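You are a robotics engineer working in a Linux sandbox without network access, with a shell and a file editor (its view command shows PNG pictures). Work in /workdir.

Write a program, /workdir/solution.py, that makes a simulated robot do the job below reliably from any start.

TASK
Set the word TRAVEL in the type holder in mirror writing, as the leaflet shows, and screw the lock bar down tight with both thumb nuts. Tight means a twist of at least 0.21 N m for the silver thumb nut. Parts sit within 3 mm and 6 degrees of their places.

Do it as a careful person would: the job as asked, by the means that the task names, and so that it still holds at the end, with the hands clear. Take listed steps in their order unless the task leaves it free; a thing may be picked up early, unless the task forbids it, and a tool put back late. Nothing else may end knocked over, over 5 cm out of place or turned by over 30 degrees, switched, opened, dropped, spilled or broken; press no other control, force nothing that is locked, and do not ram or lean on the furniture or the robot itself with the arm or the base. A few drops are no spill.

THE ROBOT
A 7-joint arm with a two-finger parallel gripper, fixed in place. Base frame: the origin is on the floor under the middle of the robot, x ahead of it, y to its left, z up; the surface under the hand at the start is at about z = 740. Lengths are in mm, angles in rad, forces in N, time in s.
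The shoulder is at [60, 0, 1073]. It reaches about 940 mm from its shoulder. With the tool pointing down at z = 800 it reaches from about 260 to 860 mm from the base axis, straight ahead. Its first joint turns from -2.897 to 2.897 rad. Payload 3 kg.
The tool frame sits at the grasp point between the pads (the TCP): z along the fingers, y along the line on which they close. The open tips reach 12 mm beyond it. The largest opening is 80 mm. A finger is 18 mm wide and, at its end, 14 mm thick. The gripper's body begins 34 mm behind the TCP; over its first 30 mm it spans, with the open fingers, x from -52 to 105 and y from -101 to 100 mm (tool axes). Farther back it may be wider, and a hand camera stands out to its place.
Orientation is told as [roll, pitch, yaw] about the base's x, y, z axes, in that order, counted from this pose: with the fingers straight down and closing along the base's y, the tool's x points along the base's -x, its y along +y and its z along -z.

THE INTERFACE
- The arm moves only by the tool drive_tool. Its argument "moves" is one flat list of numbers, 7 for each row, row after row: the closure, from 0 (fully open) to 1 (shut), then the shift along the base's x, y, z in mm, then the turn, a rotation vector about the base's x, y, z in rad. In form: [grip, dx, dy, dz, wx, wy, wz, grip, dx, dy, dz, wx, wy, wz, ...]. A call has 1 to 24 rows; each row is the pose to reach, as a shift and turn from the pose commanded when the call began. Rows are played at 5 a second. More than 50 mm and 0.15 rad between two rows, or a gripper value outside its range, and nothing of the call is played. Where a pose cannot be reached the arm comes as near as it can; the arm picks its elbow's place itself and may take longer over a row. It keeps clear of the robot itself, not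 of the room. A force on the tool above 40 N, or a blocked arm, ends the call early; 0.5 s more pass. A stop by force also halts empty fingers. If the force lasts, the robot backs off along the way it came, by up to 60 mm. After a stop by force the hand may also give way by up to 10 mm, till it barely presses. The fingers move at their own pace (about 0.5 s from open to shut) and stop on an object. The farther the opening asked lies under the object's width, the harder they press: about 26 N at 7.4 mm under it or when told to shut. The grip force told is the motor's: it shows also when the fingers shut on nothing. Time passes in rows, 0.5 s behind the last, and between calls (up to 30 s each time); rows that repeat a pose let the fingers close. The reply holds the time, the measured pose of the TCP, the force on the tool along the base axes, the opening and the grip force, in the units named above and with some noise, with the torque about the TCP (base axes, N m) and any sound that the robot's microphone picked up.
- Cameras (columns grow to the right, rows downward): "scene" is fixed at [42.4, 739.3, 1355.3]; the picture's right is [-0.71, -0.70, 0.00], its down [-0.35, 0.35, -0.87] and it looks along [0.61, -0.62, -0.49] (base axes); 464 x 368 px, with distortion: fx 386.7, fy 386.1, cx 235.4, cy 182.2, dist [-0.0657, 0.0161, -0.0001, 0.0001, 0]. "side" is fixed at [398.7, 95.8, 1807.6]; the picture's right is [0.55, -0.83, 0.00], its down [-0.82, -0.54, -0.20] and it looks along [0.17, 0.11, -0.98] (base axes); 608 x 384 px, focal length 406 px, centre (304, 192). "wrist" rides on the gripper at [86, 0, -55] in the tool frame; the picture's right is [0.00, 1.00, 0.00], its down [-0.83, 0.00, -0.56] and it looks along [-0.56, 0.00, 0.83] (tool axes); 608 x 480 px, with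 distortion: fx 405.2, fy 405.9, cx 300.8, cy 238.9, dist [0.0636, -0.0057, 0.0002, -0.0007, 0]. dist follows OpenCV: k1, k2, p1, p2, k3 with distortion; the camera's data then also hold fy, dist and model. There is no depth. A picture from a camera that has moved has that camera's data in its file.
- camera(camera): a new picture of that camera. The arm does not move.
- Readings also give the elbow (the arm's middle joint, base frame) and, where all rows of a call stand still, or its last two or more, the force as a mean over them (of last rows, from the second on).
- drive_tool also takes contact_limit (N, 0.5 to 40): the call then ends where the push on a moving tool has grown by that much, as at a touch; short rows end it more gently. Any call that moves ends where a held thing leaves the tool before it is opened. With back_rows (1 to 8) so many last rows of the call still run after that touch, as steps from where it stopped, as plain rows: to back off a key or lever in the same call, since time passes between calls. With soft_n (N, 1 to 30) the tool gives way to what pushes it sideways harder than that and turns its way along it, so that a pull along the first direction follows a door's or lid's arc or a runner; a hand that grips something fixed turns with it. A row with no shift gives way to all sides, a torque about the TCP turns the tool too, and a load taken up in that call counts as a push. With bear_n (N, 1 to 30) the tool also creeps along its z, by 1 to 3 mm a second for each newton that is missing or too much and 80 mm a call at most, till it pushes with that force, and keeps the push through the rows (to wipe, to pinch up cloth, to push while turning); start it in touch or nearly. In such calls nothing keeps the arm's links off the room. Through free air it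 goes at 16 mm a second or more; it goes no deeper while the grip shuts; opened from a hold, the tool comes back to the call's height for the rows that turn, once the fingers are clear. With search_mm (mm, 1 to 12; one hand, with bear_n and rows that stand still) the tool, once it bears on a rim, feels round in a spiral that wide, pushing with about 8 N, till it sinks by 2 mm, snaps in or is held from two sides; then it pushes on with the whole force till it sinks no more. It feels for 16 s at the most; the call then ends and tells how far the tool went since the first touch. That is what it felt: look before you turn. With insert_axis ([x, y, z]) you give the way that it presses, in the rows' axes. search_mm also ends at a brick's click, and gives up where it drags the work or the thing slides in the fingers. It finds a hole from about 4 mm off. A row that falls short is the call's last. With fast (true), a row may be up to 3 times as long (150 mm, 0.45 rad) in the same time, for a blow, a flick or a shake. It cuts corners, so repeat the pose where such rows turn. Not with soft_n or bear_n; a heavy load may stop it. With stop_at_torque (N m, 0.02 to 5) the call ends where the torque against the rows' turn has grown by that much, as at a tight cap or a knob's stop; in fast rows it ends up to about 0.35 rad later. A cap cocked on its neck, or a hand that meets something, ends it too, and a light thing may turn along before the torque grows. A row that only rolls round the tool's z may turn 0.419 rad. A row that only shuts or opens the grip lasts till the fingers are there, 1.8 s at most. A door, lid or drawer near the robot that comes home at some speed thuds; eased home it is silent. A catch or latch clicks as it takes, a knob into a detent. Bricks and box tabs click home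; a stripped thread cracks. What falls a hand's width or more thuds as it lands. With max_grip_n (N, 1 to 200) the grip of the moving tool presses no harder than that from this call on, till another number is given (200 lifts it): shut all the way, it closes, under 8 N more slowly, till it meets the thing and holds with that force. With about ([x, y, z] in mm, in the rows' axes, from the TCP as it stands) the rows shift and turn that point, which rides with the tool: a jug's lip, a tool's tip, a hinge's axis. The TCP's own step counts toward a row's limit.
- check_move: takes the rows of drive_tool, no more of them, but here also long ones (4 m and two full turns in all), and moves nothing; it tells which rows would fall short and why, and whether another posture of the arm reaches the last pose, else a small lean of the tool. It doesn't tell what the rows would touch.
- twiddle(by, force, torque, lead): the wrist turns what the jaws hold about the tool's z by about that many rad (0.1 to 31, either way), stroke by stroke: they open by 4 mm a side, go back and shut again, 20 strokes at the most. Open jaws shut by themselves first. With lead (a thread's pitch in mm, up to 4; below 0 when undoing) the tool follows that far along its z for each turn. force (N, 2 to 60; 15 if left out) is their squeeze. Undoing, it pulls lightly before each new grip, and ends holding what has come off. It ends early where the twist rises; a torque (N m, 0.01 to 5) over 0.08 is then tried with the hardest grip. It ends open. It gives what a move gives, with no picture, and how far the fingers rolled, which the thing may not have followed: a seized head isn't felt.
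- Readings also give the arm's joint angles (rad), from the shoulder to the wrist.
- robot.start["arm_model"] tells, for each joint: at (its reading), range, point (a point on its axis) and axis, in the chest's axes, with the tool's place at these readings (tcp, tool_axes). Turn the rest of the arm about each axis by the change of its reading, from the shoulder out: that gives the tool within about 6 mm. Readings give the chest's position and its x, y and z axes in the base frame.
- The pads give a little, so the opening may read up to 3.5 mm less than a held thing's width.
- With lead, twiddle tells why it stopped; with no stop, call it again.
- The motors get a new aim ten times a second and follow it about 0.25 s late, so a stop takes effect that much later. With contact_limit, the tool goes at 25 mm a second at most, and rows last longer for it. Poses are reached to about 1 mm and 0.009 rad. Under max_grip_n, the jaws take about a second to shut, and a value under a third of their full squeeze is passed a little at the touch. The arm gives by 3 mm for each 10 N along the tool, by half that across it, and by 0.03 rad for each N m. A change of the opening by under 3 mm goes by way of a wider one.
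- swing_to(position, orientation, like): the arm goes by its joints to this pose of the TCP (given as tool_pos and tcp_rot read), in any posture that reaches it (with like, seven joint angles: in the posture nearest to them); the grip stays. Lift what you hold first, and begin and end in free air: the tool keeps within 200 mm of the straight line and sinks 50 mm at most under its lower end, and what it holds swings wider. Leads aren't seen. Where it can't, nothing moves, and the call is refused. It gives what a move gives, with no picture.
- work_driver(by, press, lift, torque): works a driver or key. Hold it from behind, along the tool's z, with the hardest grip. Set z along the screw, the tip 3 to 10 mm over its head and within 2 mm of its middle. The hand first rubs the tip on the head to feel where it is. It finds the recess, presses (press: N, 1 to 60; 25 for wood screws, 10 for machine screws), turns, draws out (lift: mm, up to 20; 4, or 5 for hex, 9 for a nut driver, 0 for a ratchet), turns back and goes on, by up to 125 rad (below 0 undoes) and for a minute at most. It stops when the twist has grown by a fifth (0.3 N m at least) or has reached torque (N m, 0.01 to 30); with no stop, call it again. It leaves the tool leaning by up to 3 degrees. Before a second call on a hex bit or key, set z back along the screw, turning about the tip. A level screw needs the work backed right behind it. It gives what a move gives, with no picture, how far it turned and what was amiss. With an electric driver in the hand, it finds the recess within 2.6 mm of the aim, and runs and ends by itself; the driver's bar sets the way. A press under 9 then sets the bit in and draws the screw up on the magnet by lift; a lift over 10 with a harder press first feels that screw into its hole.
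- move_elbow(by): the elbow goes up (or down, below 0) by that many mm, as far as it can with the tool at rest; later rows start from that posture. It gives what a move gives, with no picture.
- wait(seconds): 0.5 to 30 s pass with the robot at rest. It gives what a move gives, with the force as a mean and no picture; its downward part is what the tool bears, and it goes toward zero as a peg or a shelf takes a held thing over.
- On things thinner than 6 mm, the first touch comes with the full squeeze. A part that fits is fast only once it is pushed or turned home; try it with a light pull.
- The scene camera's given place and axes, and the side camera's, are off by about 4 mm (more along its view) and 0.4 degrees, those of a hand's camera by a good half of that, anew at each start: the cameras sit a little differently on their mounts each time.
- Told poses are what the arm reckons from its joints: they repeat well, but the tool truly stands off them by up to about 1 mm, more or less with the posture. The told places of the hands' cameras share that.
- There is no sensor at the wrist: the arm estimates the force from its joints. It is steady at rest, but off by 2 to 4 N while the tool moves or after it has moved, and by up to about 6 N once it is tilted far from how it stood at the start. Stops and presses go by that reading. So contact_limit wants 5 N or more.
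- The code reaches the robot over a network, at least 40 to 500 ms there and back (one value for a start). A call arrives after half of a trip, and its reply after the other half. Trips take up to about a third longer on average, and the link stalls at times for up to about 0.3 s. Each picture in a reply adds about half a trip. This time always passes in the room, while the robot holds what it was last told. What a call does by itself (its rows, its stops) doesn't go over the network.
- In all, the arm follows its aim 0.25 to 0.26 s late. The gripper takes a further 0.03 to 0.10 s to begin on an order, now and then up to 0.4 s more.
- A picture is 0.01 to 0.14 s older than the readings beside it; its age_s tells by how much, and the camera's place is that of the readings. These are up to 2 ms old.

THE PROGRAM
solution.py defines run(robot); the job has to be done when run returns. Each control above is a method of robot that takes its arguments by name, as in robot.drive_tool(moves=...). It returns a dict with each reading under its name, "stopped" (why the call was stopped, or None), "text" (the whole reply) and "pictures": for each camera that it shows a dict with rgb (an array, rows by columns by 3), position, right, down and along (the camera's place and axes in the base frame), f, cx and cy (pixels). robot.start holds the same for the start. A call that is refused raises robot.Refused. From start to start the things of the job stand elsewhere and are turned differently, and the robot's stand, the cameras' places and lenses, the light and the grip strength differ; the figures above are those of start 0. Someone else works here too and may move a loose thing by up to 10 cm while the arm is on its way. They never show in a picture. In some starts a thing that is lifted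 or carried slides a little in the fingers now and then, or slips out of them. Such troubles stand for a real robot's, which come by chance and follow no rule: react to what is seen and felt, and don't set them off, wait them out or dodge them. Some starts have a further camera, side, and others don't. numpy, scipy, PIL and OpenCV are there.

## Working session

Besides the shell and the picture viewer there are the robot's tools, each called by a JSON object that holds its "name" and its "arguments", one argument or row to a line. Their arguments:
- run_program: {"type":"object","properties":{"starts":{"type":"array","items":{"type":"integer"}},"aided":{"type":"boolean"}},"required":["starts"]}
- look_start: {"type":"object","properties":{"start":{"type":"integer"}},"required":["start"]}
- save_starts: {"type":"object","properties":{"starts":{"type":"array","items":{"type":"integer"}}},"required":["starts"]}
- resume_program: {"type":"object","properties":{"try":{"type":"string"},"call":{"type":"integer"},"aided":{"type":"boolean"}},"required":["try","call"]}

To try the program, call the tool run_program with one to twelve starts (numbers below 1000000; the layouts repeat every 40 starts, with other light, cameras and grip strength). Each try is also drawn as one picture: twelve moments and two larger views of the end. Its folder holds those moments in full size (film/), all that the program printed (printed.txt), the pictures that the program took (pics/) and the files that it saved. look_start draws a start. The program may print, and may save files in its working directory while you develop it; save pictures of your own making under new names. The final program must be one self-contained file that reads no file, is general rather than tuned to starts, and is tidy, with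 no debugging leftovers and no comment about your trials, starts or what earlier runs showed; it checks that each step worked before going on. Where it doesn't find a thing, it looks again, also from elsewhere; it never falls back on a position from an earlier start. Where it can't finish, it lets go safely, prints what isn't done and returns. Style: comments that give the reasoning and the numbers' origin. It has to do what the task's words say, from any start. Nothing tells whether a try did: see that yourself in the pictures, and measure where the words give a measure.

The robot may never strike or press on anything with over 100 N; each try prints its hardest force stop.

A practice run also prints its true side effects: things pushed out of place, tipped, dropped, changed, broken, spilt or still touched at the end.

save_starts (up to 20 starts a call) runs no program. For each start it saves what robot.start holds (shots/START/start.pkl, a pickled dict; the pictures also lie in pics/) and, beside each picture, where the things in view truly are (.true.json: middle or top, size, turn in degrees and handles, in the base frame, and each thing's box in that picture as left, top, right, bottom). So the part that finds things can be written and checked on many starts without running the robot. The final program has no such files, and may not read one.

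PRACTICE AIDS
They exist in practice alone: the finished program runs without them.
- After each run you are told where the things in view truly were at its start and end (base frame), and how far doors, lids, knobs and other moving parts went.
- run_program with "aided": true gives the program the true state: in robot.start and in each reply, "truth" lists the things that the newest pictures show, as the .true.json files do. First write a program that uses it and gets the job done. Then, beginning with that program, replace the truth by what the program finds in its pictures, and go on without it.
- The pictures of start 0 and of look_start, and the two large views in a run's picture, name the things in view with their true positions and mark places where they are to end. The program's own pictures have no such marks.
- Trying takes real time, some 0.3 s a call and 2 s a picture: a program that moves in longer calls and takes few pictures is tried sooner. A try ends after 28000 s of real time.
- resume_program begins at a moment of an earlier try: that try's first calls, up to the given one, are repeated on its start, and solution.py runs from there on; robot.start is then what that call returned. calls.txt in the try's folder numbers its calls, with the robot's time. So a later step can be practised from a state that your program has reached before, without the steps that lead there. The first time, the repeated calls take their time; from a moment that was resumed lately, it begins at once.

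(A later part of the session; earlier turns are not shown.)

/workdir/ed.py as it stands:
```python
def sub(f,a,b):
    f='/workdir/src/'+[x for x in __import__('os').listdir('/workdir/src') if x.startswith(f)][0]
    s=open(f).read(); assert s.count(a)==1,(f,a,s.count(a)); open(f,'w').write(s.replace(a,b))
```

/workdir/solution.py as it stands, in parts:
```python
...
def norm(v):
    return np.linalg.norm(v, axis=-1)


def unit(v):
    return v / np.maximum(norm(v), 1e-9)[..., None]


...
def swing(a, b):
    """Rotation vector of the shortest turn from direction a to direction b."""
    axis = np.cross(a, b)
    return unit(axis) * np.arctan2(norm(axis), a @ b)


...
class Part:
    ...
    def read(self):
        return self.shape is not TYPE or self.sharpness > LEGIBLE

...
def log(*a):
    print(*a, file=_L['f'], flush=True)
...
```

```bash
cd /workdir; ./build.sh; cat build.sh; cat src/a_core.py; sed -n 1,100p src/b_shapes.py | head -110; cut -c1-130 src/c_parts.py
```

```text
2105 solution.py
#!/bin/bash
cd /workdir
if [ $# = 0 ]; then cat src/[a-m]_*.py | grep -v '^ *log(' > solution.py; else cat src/[a-m]_*.py > solution.py; fi
for x in "$@"; do cat src/t_$x.py >> solution.py; done
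python3 -c "import solution" && wc -l solution.py
"""Set TRAVEL in the type holder, lay the lock bar on and tighten both thumb nuts.

The program keeps a box model of the bench and fits it to the edges in the hand camera's
pictures. Every part is measured just before it is gripped, again in the fingers and once more
where it was put. A part that cannot go to its place from where it lies (on its side, leaning,
hemmed in) is first set down on a free spot and gripped anew.

Lengths are in mm, angles in rad. Poses are 4 x 4 matrices in the base frame. The frames of
board, holder, bar and types have x to the right and y away as seen from the holder's front,
and their origin in the middle of the underside.
"""
import itertools

import cv2
import numpy as np
from scipy.spatial.transform import Rotation

DEG = np.pi / 180
X, Y, Z = np.eye(3)


class Trouble(Exception):
    """A step did not go as planned; the caller looks again and tries anew."""


class Missing(Trouble):
    """A thing was not found, even after looking everywhere."""


# ---------------------------------------------------------------- poses

def turn(vector):
    return cv2.Rodrigues(np.asarray(vector, float))[0]


def turn_vector(matrix):
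    return Rotation.from_matrix(matrix).as_rotvec()


def pose(rotation=None, position=(0, 0, 0)):
    T = np.eye(4)
    if rotation is not None:
        T[:3, :3] = rotation
    T[:3, 3] = position
    return T


def inverse(T):
    return pose(T[:3, :3].T, -T[:3, 3] @ T[:3, :3])


def apply(T, points):
    return np.asarray(points, float) @ T[:3, :3].T + T[:3, 3]


def local(T, points):
    return (np.asarray(points, float) - T[:3, 3]) @ T[:3, :3]


def shifted(T, by):
    return pose(T[:3, :3], T[:3, 3] + by)


def nudged(T, step):
    """T after a shift (step[:3]) and a turn (step[3:]), both in its own axes."""
    return T @ pose(turn(step[3:]), step[:3])


def offset(A, B):
    """The step that nudges A into B."""
    D = inverse(A) @ B
    return np.r_[D[:3, 3], turn_vector(D[:3, :3])]


def apart(A, B):
    """Distance and angle between two poses."""
    step = offset(A, B)
    return norm(step[:3]), norm(step[3:])


def heading(T):
    return np.arctan2(T[1, 0], T[0, 0])


def levelled(T):
    return pose(turn(heading(T) * Z), T[:3, 3])


def tilt(T):
    return np.arccos(np.clip(T[2, 2], -1, 1))


def norm(v):
    return np.linalg.norm(v, axis=-1)


def unit(v):
    return v / np.maximum(norm(v), 1e-9)[..., None]


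def wrapped(angle, around=0.0):
    return (angle - around + np.pi) % (2 * np.pi) - np.pi + around


def swing(a, b):
    """Rotation vector of the shortest turn from direction a to direction b."""
    axis = np.cross(a, b)
    return unit(axis) * np.arctan2(norm(axis), a @ b)


def grid(xs, ys, z):
    """Points on a level plane, as rows of y by columns of x."""
    return np.stack(np.broadcast_arrays(np.asarray(xs)[None], np.asarray(ys)[:, None], z), -1)


# ---------------------------------------------------------------- shapes

def box(xs, ys, zs):
    """A box as (pose of its middle, half sizes); one number stands for the span from -it to it."""
    low, high = np.array([(-s, s) if np.isscalar(s) else s for s in (xs, ys, zs)], float).T
    return pose(None, (low + high) / 2), abs(high - low) / 2


def placed(T, boxes, grow=0.0):
    return [(T @ middle, half + grow) for middle, half in boxes]


def distance_to(boxes, points):
    """Distance from each point to the nearest box, below zero inside one."""
    nearest = np.full(points.shape[:-1], np.inf)
    for middle, half in boxes:
        out = abs(local(middle, points)) - half
        nearest = np.minimum(nearest, norm(np.maximum(out, 0)) + np.minimum(out.max(-1), 0))
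    return nearest


def hidden(boxes, points, eye):
    """Which points have a box between them and the eye."""
    result = np.zeros(points.shape[:-1], bool)
    for middle, half in boxes:
        start = local(middle, eye)
        ray = local(middle, points) - start + 1e-9
        a, b = (-half - start) / ray, (half - start) / ray
        enter, leave = np.minimum(a, b).max(-1), np.maximum(a, b).min(-1)
        result |= (enter < leave) & (enter < 1) & (leave > 0)
    return result


def stacked(boxes):
    return tuple(np.array(column) for column in zip(*boxes))


def clearances(frames, halves, obstacles, enough=15.0):
    """For each row of boxes, the gap to the nearest obstacle, by the separating axis test."""
    halves = np.broadcast_to(halves, frames.shape[:2] + (3,))
    middles, radii = frames[..., :3, 3].copy(), norm(halves)
    gaps = np.full(frames.shape[:2], enough)
    for middle, half in obstacles:
        near = (distance_to([(middle, half)], middles) - radii < enough) & (gaps.min(1, keepdims=True) > 0)
        seen = inverse(middle) @ frames[near]
        own = seen[:, :3, :3].transpose(0, 2, 1)
        crossed = unit(np.cross(own[:, :, None], np.eye(3)).reshape(-1, 9, 3))
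        axes = np.concatenate([own, np.broadcast_to(np.eye(3), own.shape), crossed], 1)
        along = abs(axes @ seen[:, :3])
        split = along[..., 3] - (along[..., :3] * halves[near][:, None]).sum(2) - abs(axes) @ half
        gaps[near] = np.minimum(gaps[near], split.max(1))
    return gaps.min(1)


def room(poses, boxes, obstacles, enough=15.0):
    """The clearance of one set of boxes at each of many poses."""
    frames, halves = stacked(boxes)
    return clearances(np.reshape(poses, (-1, 1, 4, 4)) @ frames, halves, obstacles, enough)


def skin(boxes, spacing):
    """Points spread over the surfaces of boxes, corners and edges included."""
    clouds = []
    for middle, half in boxes:
        ticks = [np.linspace(-1, 1, int(2 * h / spacing) + 2) for h in half]
        points = np.array(list(itertools.product(*ticks)))
        clouds.append(apply(middle, points[abs(points).max(1) == 1] * half))
    return np.concatenate(clouds)


def rectangle(half_x, half_y, x=0.0):
    return np.array([(-1, -1), (1, -1), (1, 1), (-1, 1)]) * (half_x, half_y) + (x, 0)


def polygon(radius, sides, x=0.0):
    angles = (np.arange(sides) + 0.5) * 2 * np.pi / sides
    return radius * np.c_[np.cos(angles), np.sin(angles)] + (x, 0)


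def rim(outline, z, up=1):
    """Edges round a level face, as (end, end, normal, normal, seen only in outline)."""
    corners = np.c_[outline, np.full(len(outline), z)]
    return [(a, b, up * Z, unit(np.cross(b - a, Z)), False)
            for a, b in zip(corners, np.roll(corners, -1, 0))]


def hole(outline, z, up=1):
    return [(a, b, face, face, False) for a, b, face, _, _ in rim(outline, z, up)]


def uprights(outline, low, high, rounded=False):
    sides = rim(outline, low)
    return [(after[0], after[0] + (high - low) * Z, before[3], after[3], rounded)
            for before, after in zip(sides[-1:] + sides[:-1], sides)]


def prism(outline, low, high, rounded=False):
    return rim(outline, low, -1) + uprights(outline, low, high, rounded) + rim(outline, high)


# ---------------------------------------------------------------- the things, as measured in close pictures

WORD = "TRAVEL"  # the leaflet sets it in this order, from the right pocket to the left one
BENCH_Z = 740.0  # from the task; the true height is taken from the holder once that is seen
BOARD_THICKNESS = 10.0
BOARD_HALF = np.array([340.0, 140.0])
POCKET_PITCH, POCKET_FLOOR, HOLDER_TOP = 24.5, 14.0, 29.2
POCKETS = np.array([pose(None, ((2.5 - k) * POCKET_PITCH, 0, POCKET_FLOOR)) for k in range(6)])
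STUD_X, STUD_TOP = 100.0, 52.0
FOOT_TOP, TYPE_HEIGHT = 15.5, 38.0
BAR_THICKNESS, NUT_HEIGHT = 6.0, 14.0
THREAD_START, NUT_SEAT = 42.0, 36.0  # a nut's underside where the thread takes it, and on the bar; found by touch

BAR_RESTS = [box((75 * s, 85 * s), (50, 90), (0, 12)) for s in (-1, 1)]  # two blocks fixed to the board
BAR_HOME = pose(None, (0, 70, 12))
STRIPE = [box(120, (-35, -21), (POCKET_FLOOR, HOLDER_TOP))]  # the holder's red stripe and the face that mirrors it
HOLDER = Shape(
    [box(120, 35, (0, POCKET_FLOOR)), box(115, 21, (0, HOLDER_TOP))]
    + [box((x - 3, x + 3), 3, (0, STUD_TOP)) for x in (-STUD_X, STUD_X)],
    rim(rectangle(115, 21), HOLDER_TOP)
    + [e for x in POCKETS[:, 0, 3] for e in hole(rectangle(10.4, 10.4, x), HOLDER_TOP)]
    + [e for x in (-STUD_X, STUD_X) for e in uprights(polygon(3, 24, x), 31, 50, True)],
    spacing=3.0, opaque=[box(115, 21, (0, HOLDER_TOP))])
TYPE = Shape(
    [box(10, 10, (0, FOOT_TOP)), box(9, 8, (FOOT_TOP, TYPE_HEIGHT))],
    prism(rectangle(10, 10), 0, FOOT_TOP)
    + uprights(rectangle(9, 8), 17, TYPE_HEIGHT) + rim(rectangle(9, 8), TYPE_HEIGHT),
    spacing=1.4, fillet=0.9)
BAR = Shape(
    [box(115, (8.55 * s, 17 * s), (0, BAR_THICKNESS)) for s in (-1, 1)]
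    + [box((73.4 * s, 115 * s), 8.55, (0, BAR_THICKNESS)) for s in (-1, 1)],
    prism(rectangle(115, 17), 0, BAR_THICKNESS) + hole(rectangle(73.4, 8.55), BAR_THICKNESS)
    + [e for x in (-STUD_X, STUD_X) for e in hole(polygon(3.3, 24, x), BAR_THICKNESS)],
    spacing=2.5, opaque=[box(115, 17, (0, BAR_THICKNESS))], symmetry=2)
# Six slabs from flat to flat make up the twelve-sided head; the boss is below it.
NUT = Shape(
    [b for k in range(6) for b in placed(pose(turn(30 * DEG * k * Z)), [box(13.52, 3.62, (4, NUT_HEIGHT))])]
    + [box(5.5, 5.5, (0, 4))],
    prism(polygon(14, 12), 4, NUT_HEIGHT, True) + hole(polygon(3.15, 16), NUT_HEIGHT)
    + rim(polygon(7.5, 24), 0, -1) + uprights(polygon(7.5, 24), 0, 4, True) + hole(polygon(3.15, 16), 0, -1),
    spacing=1.4, symmetry=12)

# The A3 sheet leans back at 63 degrees. Its frame has x along its foot and y up the sheet.
LEAFLET_LEAN = pose(turn(63 * DEG * X))
LEAFLET_HALF, LEAFLET_LENGTH, LEAFLET_COLUMN = 210.0, 297.0, 101.0

# The letters as they show on the types' faces, 0.6 mm to a character. F and K are spares.
GLYPH_NAMES, GLYPH_STEP = "TRAVELFK", 0.6
GLYPH_ART = """
   ...............   |        ...........  |         ...         |   ...       ....... |
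 .++++++++++++++++.  |     ..+++++++++++.. |        .+++.        | .++++.     .++++++. |
 .+#++++####+++++++. |    .++#+++++####+.  |       .+###+.       |  .+#+.     .+####+. |
 .++....+###+. ..++. |    +###+.  .+###.   |       .#####.       |   +++       +####.  |
 .++   .+###+   .++. |   .+##+.   .+###.   |       +###+++.      |   .++.     .+###+   |
 ...   .+###+    ..  |   .###+.   .+###.   |      .+###+++.      |    ++.     .####.   |
  .    .+###+        |   .###+.   .+###.   |      .###+..+.      |    .++.   .+###+.   |
       .+###+        |   .+##+.   .+###.   |     .+###+ .++.     |    .++.   .+###.    |
       .+###+        |    +###+.  .+###.   |     .+###. .++.     |     +++  .+###+.    |
       .+###+        |    .+###++++####.   |     +###+.  .++     |     .++. .+###.     |
       .+###+        |     .+###+++####.   |    .+###+....++.    |      ++..+###+.     |
       .+###+        |     .+###+..+###.   |    .#####++++#+.    |      .++.+###+      |
       .+###+        |     .###+. .+###.   |   .+###+++++++++.   |      .+++###+.      |
       .+###+        |    .+###.  .+###.   |   .+###.     .++.   |       ++####+.      |
       .+###+        |   .+###+.  .+###.   |   +###+.      .++   |       .+###+.       |
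       .+###+.       |   +####.   .+###.   |  .+###+       .++.  |        +###+.       |
      ..+###+..      | ..+###+   ..+###+.  |  .####+.      .+++. |        .###+        |
     ..++###++..     |..+###+.   .++##++.. | .+####+.     .++#+. |        .+#+.        |
     .....+....      | ......    ........  | ........      ..... |         .+.         |
     .............   |            ......   |    .............    |  .....     ........ |
   .++++++++++++++.  |          .++++++++. |   .+++++++++++++.   | ..++++.   .+++++++. |
   .+++++++++###+..  |          ..+####+.  |   .++....++###++.   |  ..+#+.    .+####+. |
   .++.    .+###+.   |            .+###.   |   .+.    .+###+.    |    .+++     .###+.  |
   .+.      +###+    |            .+###.   |   .+.     .###+.    |     .+++.   .###+.  |
    ..      +###+    |            .+###.   |   ..      +###+     |      .+++.  .###+.  |
      ..    +###+.   |            .+###.   |           +###+.    |        +++. .###+.  |
      ...  .+###+.   |            .+###.   |     ...   +###+.    |        .+#+..###+.  |
     .+++...+###+.   |            .+###.   |     .+.. .+###+     |       .+###++###+.  |
     .+#++++####+.   |            .+###.   |     .+++++####+     |       .#########+.  |
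     .+++...+###+.   |            .+###.   |     .+++++####+     |      .+###+++###+.  |
      ...  .+###+.   |            .+###.   |     .++...+###+     |     .+###+...###+.  |
       .   .+###+.   |            .+##+.   |     ...  .+###+     |    .+####+  .###+.  |
   ..      .+###+.   |   ...      .+##+.   |          .+###+     |    .####+.  .###+.  |
  .+.      .+###+.   |   .+.      .+##+.   |          .+###+     |   .+###+.   .###+.  |
  .++.     .+###+.   |   .++.     .+###.   |          .+###+     |  .+###+.    .###+.  |
  .+++......+###+.   |   .+++.....+####+.  |         ..####+.    |..+####.   ..+####.. |
  .++#++++++####++.  |   .+++++++++####++. |        .++####++.   |.++###+.   .++####++ |
   ................  |    ...............  |        ......+..    | ......    ......... |
"""
GLYPH_CELLS = np.array([[[" .+#".index(c) for c in cell] for cell in line.split("|")[:4]]
                        for line in GLYPH_ART.strip("\n").split("\n")], np.float32)
GLYPHS = {name: np.pad(np.split(GLYPH_CELLS, 2)[k // 4][:, k % 4], 1) for k, name in enumerate(GLYPH_NAMES)}

DOWN = np.diag([-1.0, 1.0, -1.0])  # the tool's axes at roll = pitch = yaw = 0


def fingers(opening):
    """The fingers in the tool's frame: the pad, the slanting part and the root of each."""
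    steps = [(9, 0, 14, (-6, 12)), (9.5, 0.5, 19, (-14, -6)), (10, 6, 26, (-34, -14))]
    return [box(half, (side * (opening / 2 + inner), side * (opening / 2 + outer)), zs)
            for side in (-1, 1) for half, inner, outer, zs in steps]


# Body, rear box, camera, its stalk and the wrist, measured in the scene camera, with 2.5 mm to spare.
# The body's front is known to be at 34 mm and gets only 1 mm, to pass over the holder's types.
HAND_BODY = placed(np.eye(4), [box((-25, 22), 102, (-110, -35.5)), box((-55, -25), 17, (-83, -46)),
                               (pose(turn(-34 * DEG * Y), (94, 0, -66)), np.array([13, 14, 13])),
                               box((22, 85), 6, (-100, -68)), box(25, 102, (-155, -110)),
                               box(50, 50, (-290, -110))], 2.5)


def hand(opening):
    return fingers(opening) + HAND_BODY
```

```bash
cd /workdir && sed -n 1,106p src/e_find.py; sed -n '/^def nut_holes/,$p' src/e_find.py; grep -n "log(\|open(\|truth\|pickle\|print(" solution.py; awk 'length>120' solution.py | wc -l; python -m pyflakes solution.py 2>&1 | head
```

```text
# ---------------------------------------------------------------- finding things

def find_board(views, z):
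    """The green board's pose from a top view of its level, or None."""
    step = 4.0
    xs, ys = np.arange(-300, 1200, step), np.arange(-1100, 1100, step)
    points = grid(xs, ys, z)
    green = np.zeros(points.shape[:2], bool)
    for view in views:
        green |= view.shows(points) & (abs(sample(view.redness, view.project(points)) + 0.26) < 0.11)
    # Bridge the grid lines, drop specks, and bridge the parts that stand on the board.
    mask = green.astype(np.uint8)
    for operation, size in ((cv2.MORPH_CLOSE, 3), (cv2.MORPH_OPEN, 5), (cv2.MORPH_CLOSE, 19)):
        mask = cv2.morphologyEx(mask, operation, np.ones((size, size)))
    for contour in cv2.findContours(mask, cv2.RETR_EXTERNAL, cv2.CHAIN_APPROX_SIMPLE)[0]:
        (column, row), size, angle = cv2.minAreaRect(contour)
        if abs(np.sort(size)[::-1] * step - 2 * BOARD_HALF).max() < 60:
            middle = np.array([xs[0] + column * step, ys[0] + row * step, z])
            axes = turn((angle + 90 * (size[0] < size[1])) * DEG * Z)
            return pose(axes if axes[:, 1] @ middle > 0 else axes @ turn(np.pi * Z), middle)
    return None


def fit_lengthwise(shape, near, views, blockers=(), slack=FREE, span=POCKET_PITCH / 2):
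    """The long edges of holder and bar agree with any shift along them, so the fit starts from many."""
    fits = [fit(shape, near @ pose(None, x * X), views, blockers, slack, reaches=(9, 6, 4, 4, 2.5, 1.5))
            for x in 4 * np.arange(-(span // 4), span // 4 + 1)]
    return max(fits, key=lambda f: f[1] - 0.04 * apart(near, f[0])[0] / span)


def find_holder(view, near, span, shape=HOLDER):
    """The holder within span of a pose, found by its row of dark pockets or its red stripe, or None."""
    x, y = np.meshgrid(np.arange(-130.0, 131), np.arange(-40.0, 20))
    pockets = (abs(x % POCKET_PITCH - POCKET_PITCH / 2) < 10.4) & (abs(x) < 3 * POCKET_PITCH) & (abs(y) < 10.4)
    stripe = (abs(x) < 118) & (abs(y + 29) < 4.5)
    guesses = [near]
    for image, z, pattern, window in ((-np.log(view.grey + 10), HOLDER_TOP, pockets, np.s_[21:, 40:-40]),
                                      (ramp(view.redness, 0.3, 0.9), POCKET_FLOOR, stripe, np.s_[:19, :])):
        template = cv2.GaussianBlur(pattern.astype(np.float32), (0, 0), 1)[window]
        patch = grid(*[np.arange(v[window].min() - span, v[window].max() + span + 1) for v in (x, y)], z)
        found = []
        for angle in np.arange(-span, span + 1, 5) * 0.3 * DEG:
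            frame = near @ pose(turn(angle * Z))
            scores = cv2.matchTemplate(sample(image, view.project(apply(frame, patch))), template, cv2.TM_CCOEFF)
            found += [(scores[row, column], frame @ pose(None, (column - span, row - span, 0)))
                      for row, column in enumerate(scores.argmax(1))]
        for _ in range(3):  # the bar's rails look much like the stripe
            guesses.append(max(found, key=lambda f: f[0])[1])
            found = [f for f in found if abs(local(guesses[-1], f[1][:3, 3])[1]) > 8]
    T, agreement = max((fit_lengthwise(shape, guess, [view]) for guess in guesses), key=lambda f: f[1])
    if agreement < 0.75:
        return None
    # The red stripe marks the front.
    front, back = sample(view.redness, view.project(apply(T, grid(range(-60, 61, 10), (-29, 29), POCKET_FLOOR))))
    return T @ pose(turn(np.pi * Z)) if back.mean() > front.mean() + 0.3 else T


def calibrate(views, holders):
    """The hand camera's error on its mount, and the holder's pose, from views from several sides.

    Only the right correction puts the holder in the same place in all of them. Each view
    gets a little play of its own for the arm's error in that posture.
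    """
    matches = [match_edges(HOLDER, T, view, (), 1.5) for view, T in zip(views, holders)]
    weights = np.concatenate([match[3] / (1 + (misses(match, T, view) / 0.7) ** 2)
                              for match, view, T in zip(matches, views, holders)])
    level = levelled(holders[0])
    slack = np.r_[3, 3, 6, [0.006] * 3, 20, 20, 20, 0.002, 0.002, 0.1, ([0.3] * 3 + [0.002] * 3) * len(views)]

    def errors(step):
        holder = nudged(level, step[6:12])
        return np.concatenate([misses(match, holder, view, nudged(view.told, step[:6] + own))
                               for match, view, own in zip(matches, views, step[12:].reshape(-1, 6))])

    step = robust_step(errors, weights, lambda step: step / slack, len(slack), np.inf)
    return nudged(np.eye(4), step[:6]), nudged(level, step[6:12] * (1, 1, 1, 0, 0, 1))


def find_leaflet(views, board):
    """The leaflet's frame, or None: first the line of its foot, then the rules between its panels."""
    ridges = []
    for view in views:
        around = cv2.morphologyEx(view.grey, cv2.MORPH_CLOSE, np.ones((9, 9)))
        ridges.append(np.minimum(1 - view.grey / np.maximum(around, 1), 0.2).astype(np.float32))

    def darkness(points):
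        seen = np.array([view.shows(points) for view in views])
        values = np.array([sample(ridge, view.project(points)) for view, ridge in zip(views, ridges)])
        return (values * seen).sum(0) / np.maximum(seen.sum(0), 1)

    frames = [board @ pose(turn(angle * Z), (0, y, -BOARD_THICKNESS)) @ LEAFLET_LEAN
              for y in np.arange(150, 215, 1.5) for angle in np.arange(-6, 6.1, 0.4) * DEG]
    foot = grid(range(-280, 281, 10), (2, 11), 0).reshape(-1, 3)  # the sheet's edge and the lowest rule
    frame = frames[darkness(np.array([apply(T, foot) for T in frames])).mean(1).argmax()]
    xs = np.arange(-450.0, 451)
    rules = np.median(darkness(apply(frame, grid(xs, range(14, 42, 3), 0))), 0)
    rules = np.lib.stride_tricks.sliding_window_view(np.pad(rules, 2), 5).max(1)
    edge = darkness(apply(frame, grid(xs, (1, 2, 3), 0))).max(0)
    shifts = np.arange(-240, 241)
    ruled = np.array([np.interp(s + LEAFLET_COLUMN * np.arange(-2, 3), xs, rules).mean() for s in shifts])
    edged = np.array([edge[abs(xs - s) < LEAFLET_HALF].mean() for s in shifts])
    best = (ruled + edged).argmax()
    return frame @ pose(None, (shifts[best], 0, 0)) if min(ruled[best], edged[best]) > 0.05 else None

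def nut_holes(view, z):
    """Pixels that look like a nut's hole, clearest first: a dark dot with even, bare metal all round."""
    found = []
    shade = np.log(view.grey + 10)
    dots = cv2.morphologyEx(shade, cv2.MORPH_BLACKHAT, np.ones((35, 35)))
    ring = polygon(1, 20)
    for depth in (0.2, 0.5):
        _, _, stats, centres = cv2.connectedComponentsWithStats((dots > depth).astype(np.uint8))
        for pixel, area in zip(centres[1:], stats[1:, cv2.CC_STAT_AREA]):
            if not 6 < area < 1200:
                continue
            scale = view.scale(view.on_level(pixel, z)[0])
            around = pixel + ring * 5.5 * scale
            metal, redness = sample(shade, around), sample(view.redness, around)
            clearness = np.percentile(metal, 10) - sample(shade, pixel) - 2 * metal.std()
            if (6 < area / scale ** 2 < 70 and clearness > 0.15 and -0.2 < np.median(redness) < 0.2
                    and sample(view.brass, around).mean() < 0.1
                    and all(norm(pixel - other) > 5 for _, other in found)):
                found.append((clearness, pixel))
    return [pixel for _, pixel in sorted(found, key=lambda f: -f[0])]


def guess_nut(view, pixel, levels):
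    """Poses of a nut whose hole shows at a pixel: flat or leaning any way, and either way up."""
    poses = []
    leans = [(0, 0)] + [(lean, way) for lean in (22, 47) for way in range(0, 360, 30)]
    for level, (lean, way) in itertools.product(levels, leans):
        axes = turn(way * DEG * Z) @ turn(lean * DEG * Y)
        mouth = view.on_level(pixel, level + NUT_HEIGHT + 2.5 * (lean > 0))[0]
        if axes[:, 2] @ unit(view.eye - mouth) > 0.2 and (lean == 0 or level == min(levels)):
            T = pose(axes, mouth - NUT_HEIGHT * axes[:, 2])
            poses += [T, about_middle(NUT, T, turn(np.pi * X))]
    return poses


def nut_rims(view, known):
    """Pixels of small colourless patches, clearly lighter or darker than all round, outside the known things."""
    around = cv2.medianBlur(view.grey.astype(np.uint8), 71)
    odd = (abs(np.log((view.grey + 10) / (around + 10.0))) > 0.2) & (abs(view.redness) < 0.1) & ~known
    patches = cv2.morphologyEx(odd.astype(np.uint8), cv2.MORPH_OPEN, np.ones((5, 5)))
    _, _, stats, centres = cv2.connectedComponentsWithStats(patches)
    return [pixel for pixel, row in zip(centres, stats) if row[cv2.CC_STAT_AREA] > 50 and row[2:4].max() < 90]


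def guess_standing_nut(view, pixel, levels):
    """Poses of a nut that stands on its rim at a pixel. Its faces then mirror the bench and hardly show the hole."""
    middles = [view.on_level(pixel, level + 13.5 + above)[0] - above * Z for level in levels for above in (0, 10)]
    return [about_middle(NUT, pose(None, middle - NUT.middle), turn(way * DEG * Z) @ turn(90 * DEG * Y))
            for middle in middles for way in range(0, 360, 30)]


def find_held(shape, expected, view, tool, opening, blockers):
    """The pose of the part in the fingers, and the share of its edges that agree."""
    axes = tool[:3, :3]
    # The pads let a part slide along x and z and pitch; the pair of them may stand 2 mm to one side.
    still, slid, pitched = (np.array([mm, 3, mm, 0.005, rad, 0.005])
                            for mm, rad in ((0.25, 0.002), (2, 0.002), (3, 0.1)))
    view.fingers = placed(tool, fingers(opening + 5))
    centred, _ = fit(shape, expected, [view], blockers, still, axes=axes, reaches=(9, 6, 4))
    aside = axes[:, 1] * drift(shape, expected, centred, axes)[1]
    # The pads bulge over the edges that they press on, so these are left out.
    view.fingers = placed(shifted(tool, aside), fingers(opening + 1), 1.0)
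    slides = list(itertools.product((0, -4, 4, -8, 8), (0, 3, 6, 9)))
    # One picture tells the pitch poorly, so each further freedom has to explain clearly more.
    stages = [(still, 0.0, [(0, 0, 0)]), (slid, 0.04, [(x, z, 0) for x, z in slides]),
              (pitched, 0.18, [(x, z, pitch * DEG) for x, z in slides for pitch in (0, -10, 10, -22, 22)])]
    fits = []
    for slack, toll, starts in stages:
        for x, z, pitch in starts:
            guess = shifted(nudged(tool, np.array([x, 0, z, 0, pitch, 0])) @ inverse(tool) @ expected, aside)
            T, agreement = fit(shape, guess, [view], blockers, slack, axes=axes, reaches=(8, 5, 2.5, 1.5))
            size = norm(drift(shape, expected, T, axes)[::2] * (1, 1, 25))
            fits.append((agreement - toll - 0.008 * size, T, agreement))
        merit, T, agreement = max(fits, key=lambda f: f[0])
        if merit > 0.8 - 5 * toll:
            break
    return T, agreement
388:        r, g, b = np.moveaxis(np.log(self.rgb + 4), 2, 0)
555:    for image, z, pattern, window in ((-np.log(view.grey + 10), HOLDER_TOP, pockets, np.s_[21:, 40:-40]),
676:        slopes = [cv2.Sobel(np.log(view.rgb + 20), -1, dx, 1 - dx) for dx in (0, 1)]
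780:    shade = np.log(view.grey + 10)
815:    odd = (abs(np.log((view.grey + 10) / (around + 10.0))) > 0.2) & (abs(view.redness) < 0.1) & ~known
2065:        print(f"A thumb nut is down on the bar and bears a twist of {twist:.2f} N m.")
2098:        print(f"{WORD} is set, and both thumb nuts hold the lock bar down tight.")
2100:        print(f"Stopped, since {trouble}. Not done: {', '.join(job.undone())}.")
0
python3.13: No module named pyflakes
```

```bash
cd /workdir && python - <<'E'
from ed import sub
sub('k_','''                log("mishap:", trouble)
''','''                log("mishap:", trouble)
                print(f"Looking again, since {trouble}.")
''')
E
./build.sh; cat > unused.py <<'E'
import ast,collections
src=open('solution.py').read(); t=ast.parse(src)
loads=collections.Counter()
for n in ast.walk(t):
    if isinstance(n,ast.Name) and isinstance(n.ctx,ast.Load): loads[n.id]+=1
    if isinstance(n,ast.Attribute) and isinstance(n.ctx,ast.Load): loads[n.attr]+=1
for n in ast.walk(t):
    if isinstance(n,(ast.FunctionDef,ast.ClassDef)) and not loads[n.name] and not n.name.startswith('__'): print('unused def',n.name)
    if isinstance(n,ast.Attribute) and isinstance(n.ctx,ast.Store) and not loads[n.attr]: print('unused attr',n.attr)
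    if isinstance(n,ast.FunctionDef):
        l={m.id for m in ast.walk(n) if isinstance(m,ast.Name) and isinstance(m.ctx,ast.Load)}
        s={m.id for m in ast.walk(n) if isinstance(m,ast.Name) and isinstance(m.ctx,ast.Store)}|{a.arg for a in n.args.args}
        if s-l-{'_','self'}: print('unused local',n.name,s-l-{'_','self'})
for n in t.body:
    if isinstance(n,ast.Assign):
        for m in ast.walk(n.targets[0]):
            if isinstance(m,ast.Name) and not loads[m.id]: print('unused const',m.id)
import builtins,solution
for n in ast.walk(t):
    if isinstance(n,ast.Name) and isinstance(n.ctx,ast.Load):
        if not(hasattr(solution,n.id) or hasattr(builtins,n.id) or any(isinstance(m,ast.Name) and m.id==n.id and isinstance(m.ctx,ast.Store) for m in [])): loads['?'+n.id]+=1
st={m.id for m in ast.walk(t) if isinstance(m,ast.Name) and isinstance(m.ctx,ast.Store)}|{m.arg for m in ast.walk(t) if isinstance(m,ast.arg)}|{m.name for m in ast.walk(t) if isinstance(m,(ast.FunctionDef,ast.ExceptHandler))}
print('undefined',[k for k in loads if k[0]=='?' and k[1:] not in st])
E
python unused.py
```

```text
2106 solution.py
unused def swing
unused def run
undefined []
```

```bash
cd /workdir && python - <<'E'
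from ed import sub
sub('a_','''def swing(a, b):
    """Rotation vector of the shortest turn from direction a to direction b."""
    axis = np.cross(a, b)
    return unit(axis) * np.arctan2(norm(axis), a @ b)


''','')
E
./build.sh; python unused.py; cp solution.py keep_clean_038.py
```

```text
2100 solution.py
unused def run
undefined []
```

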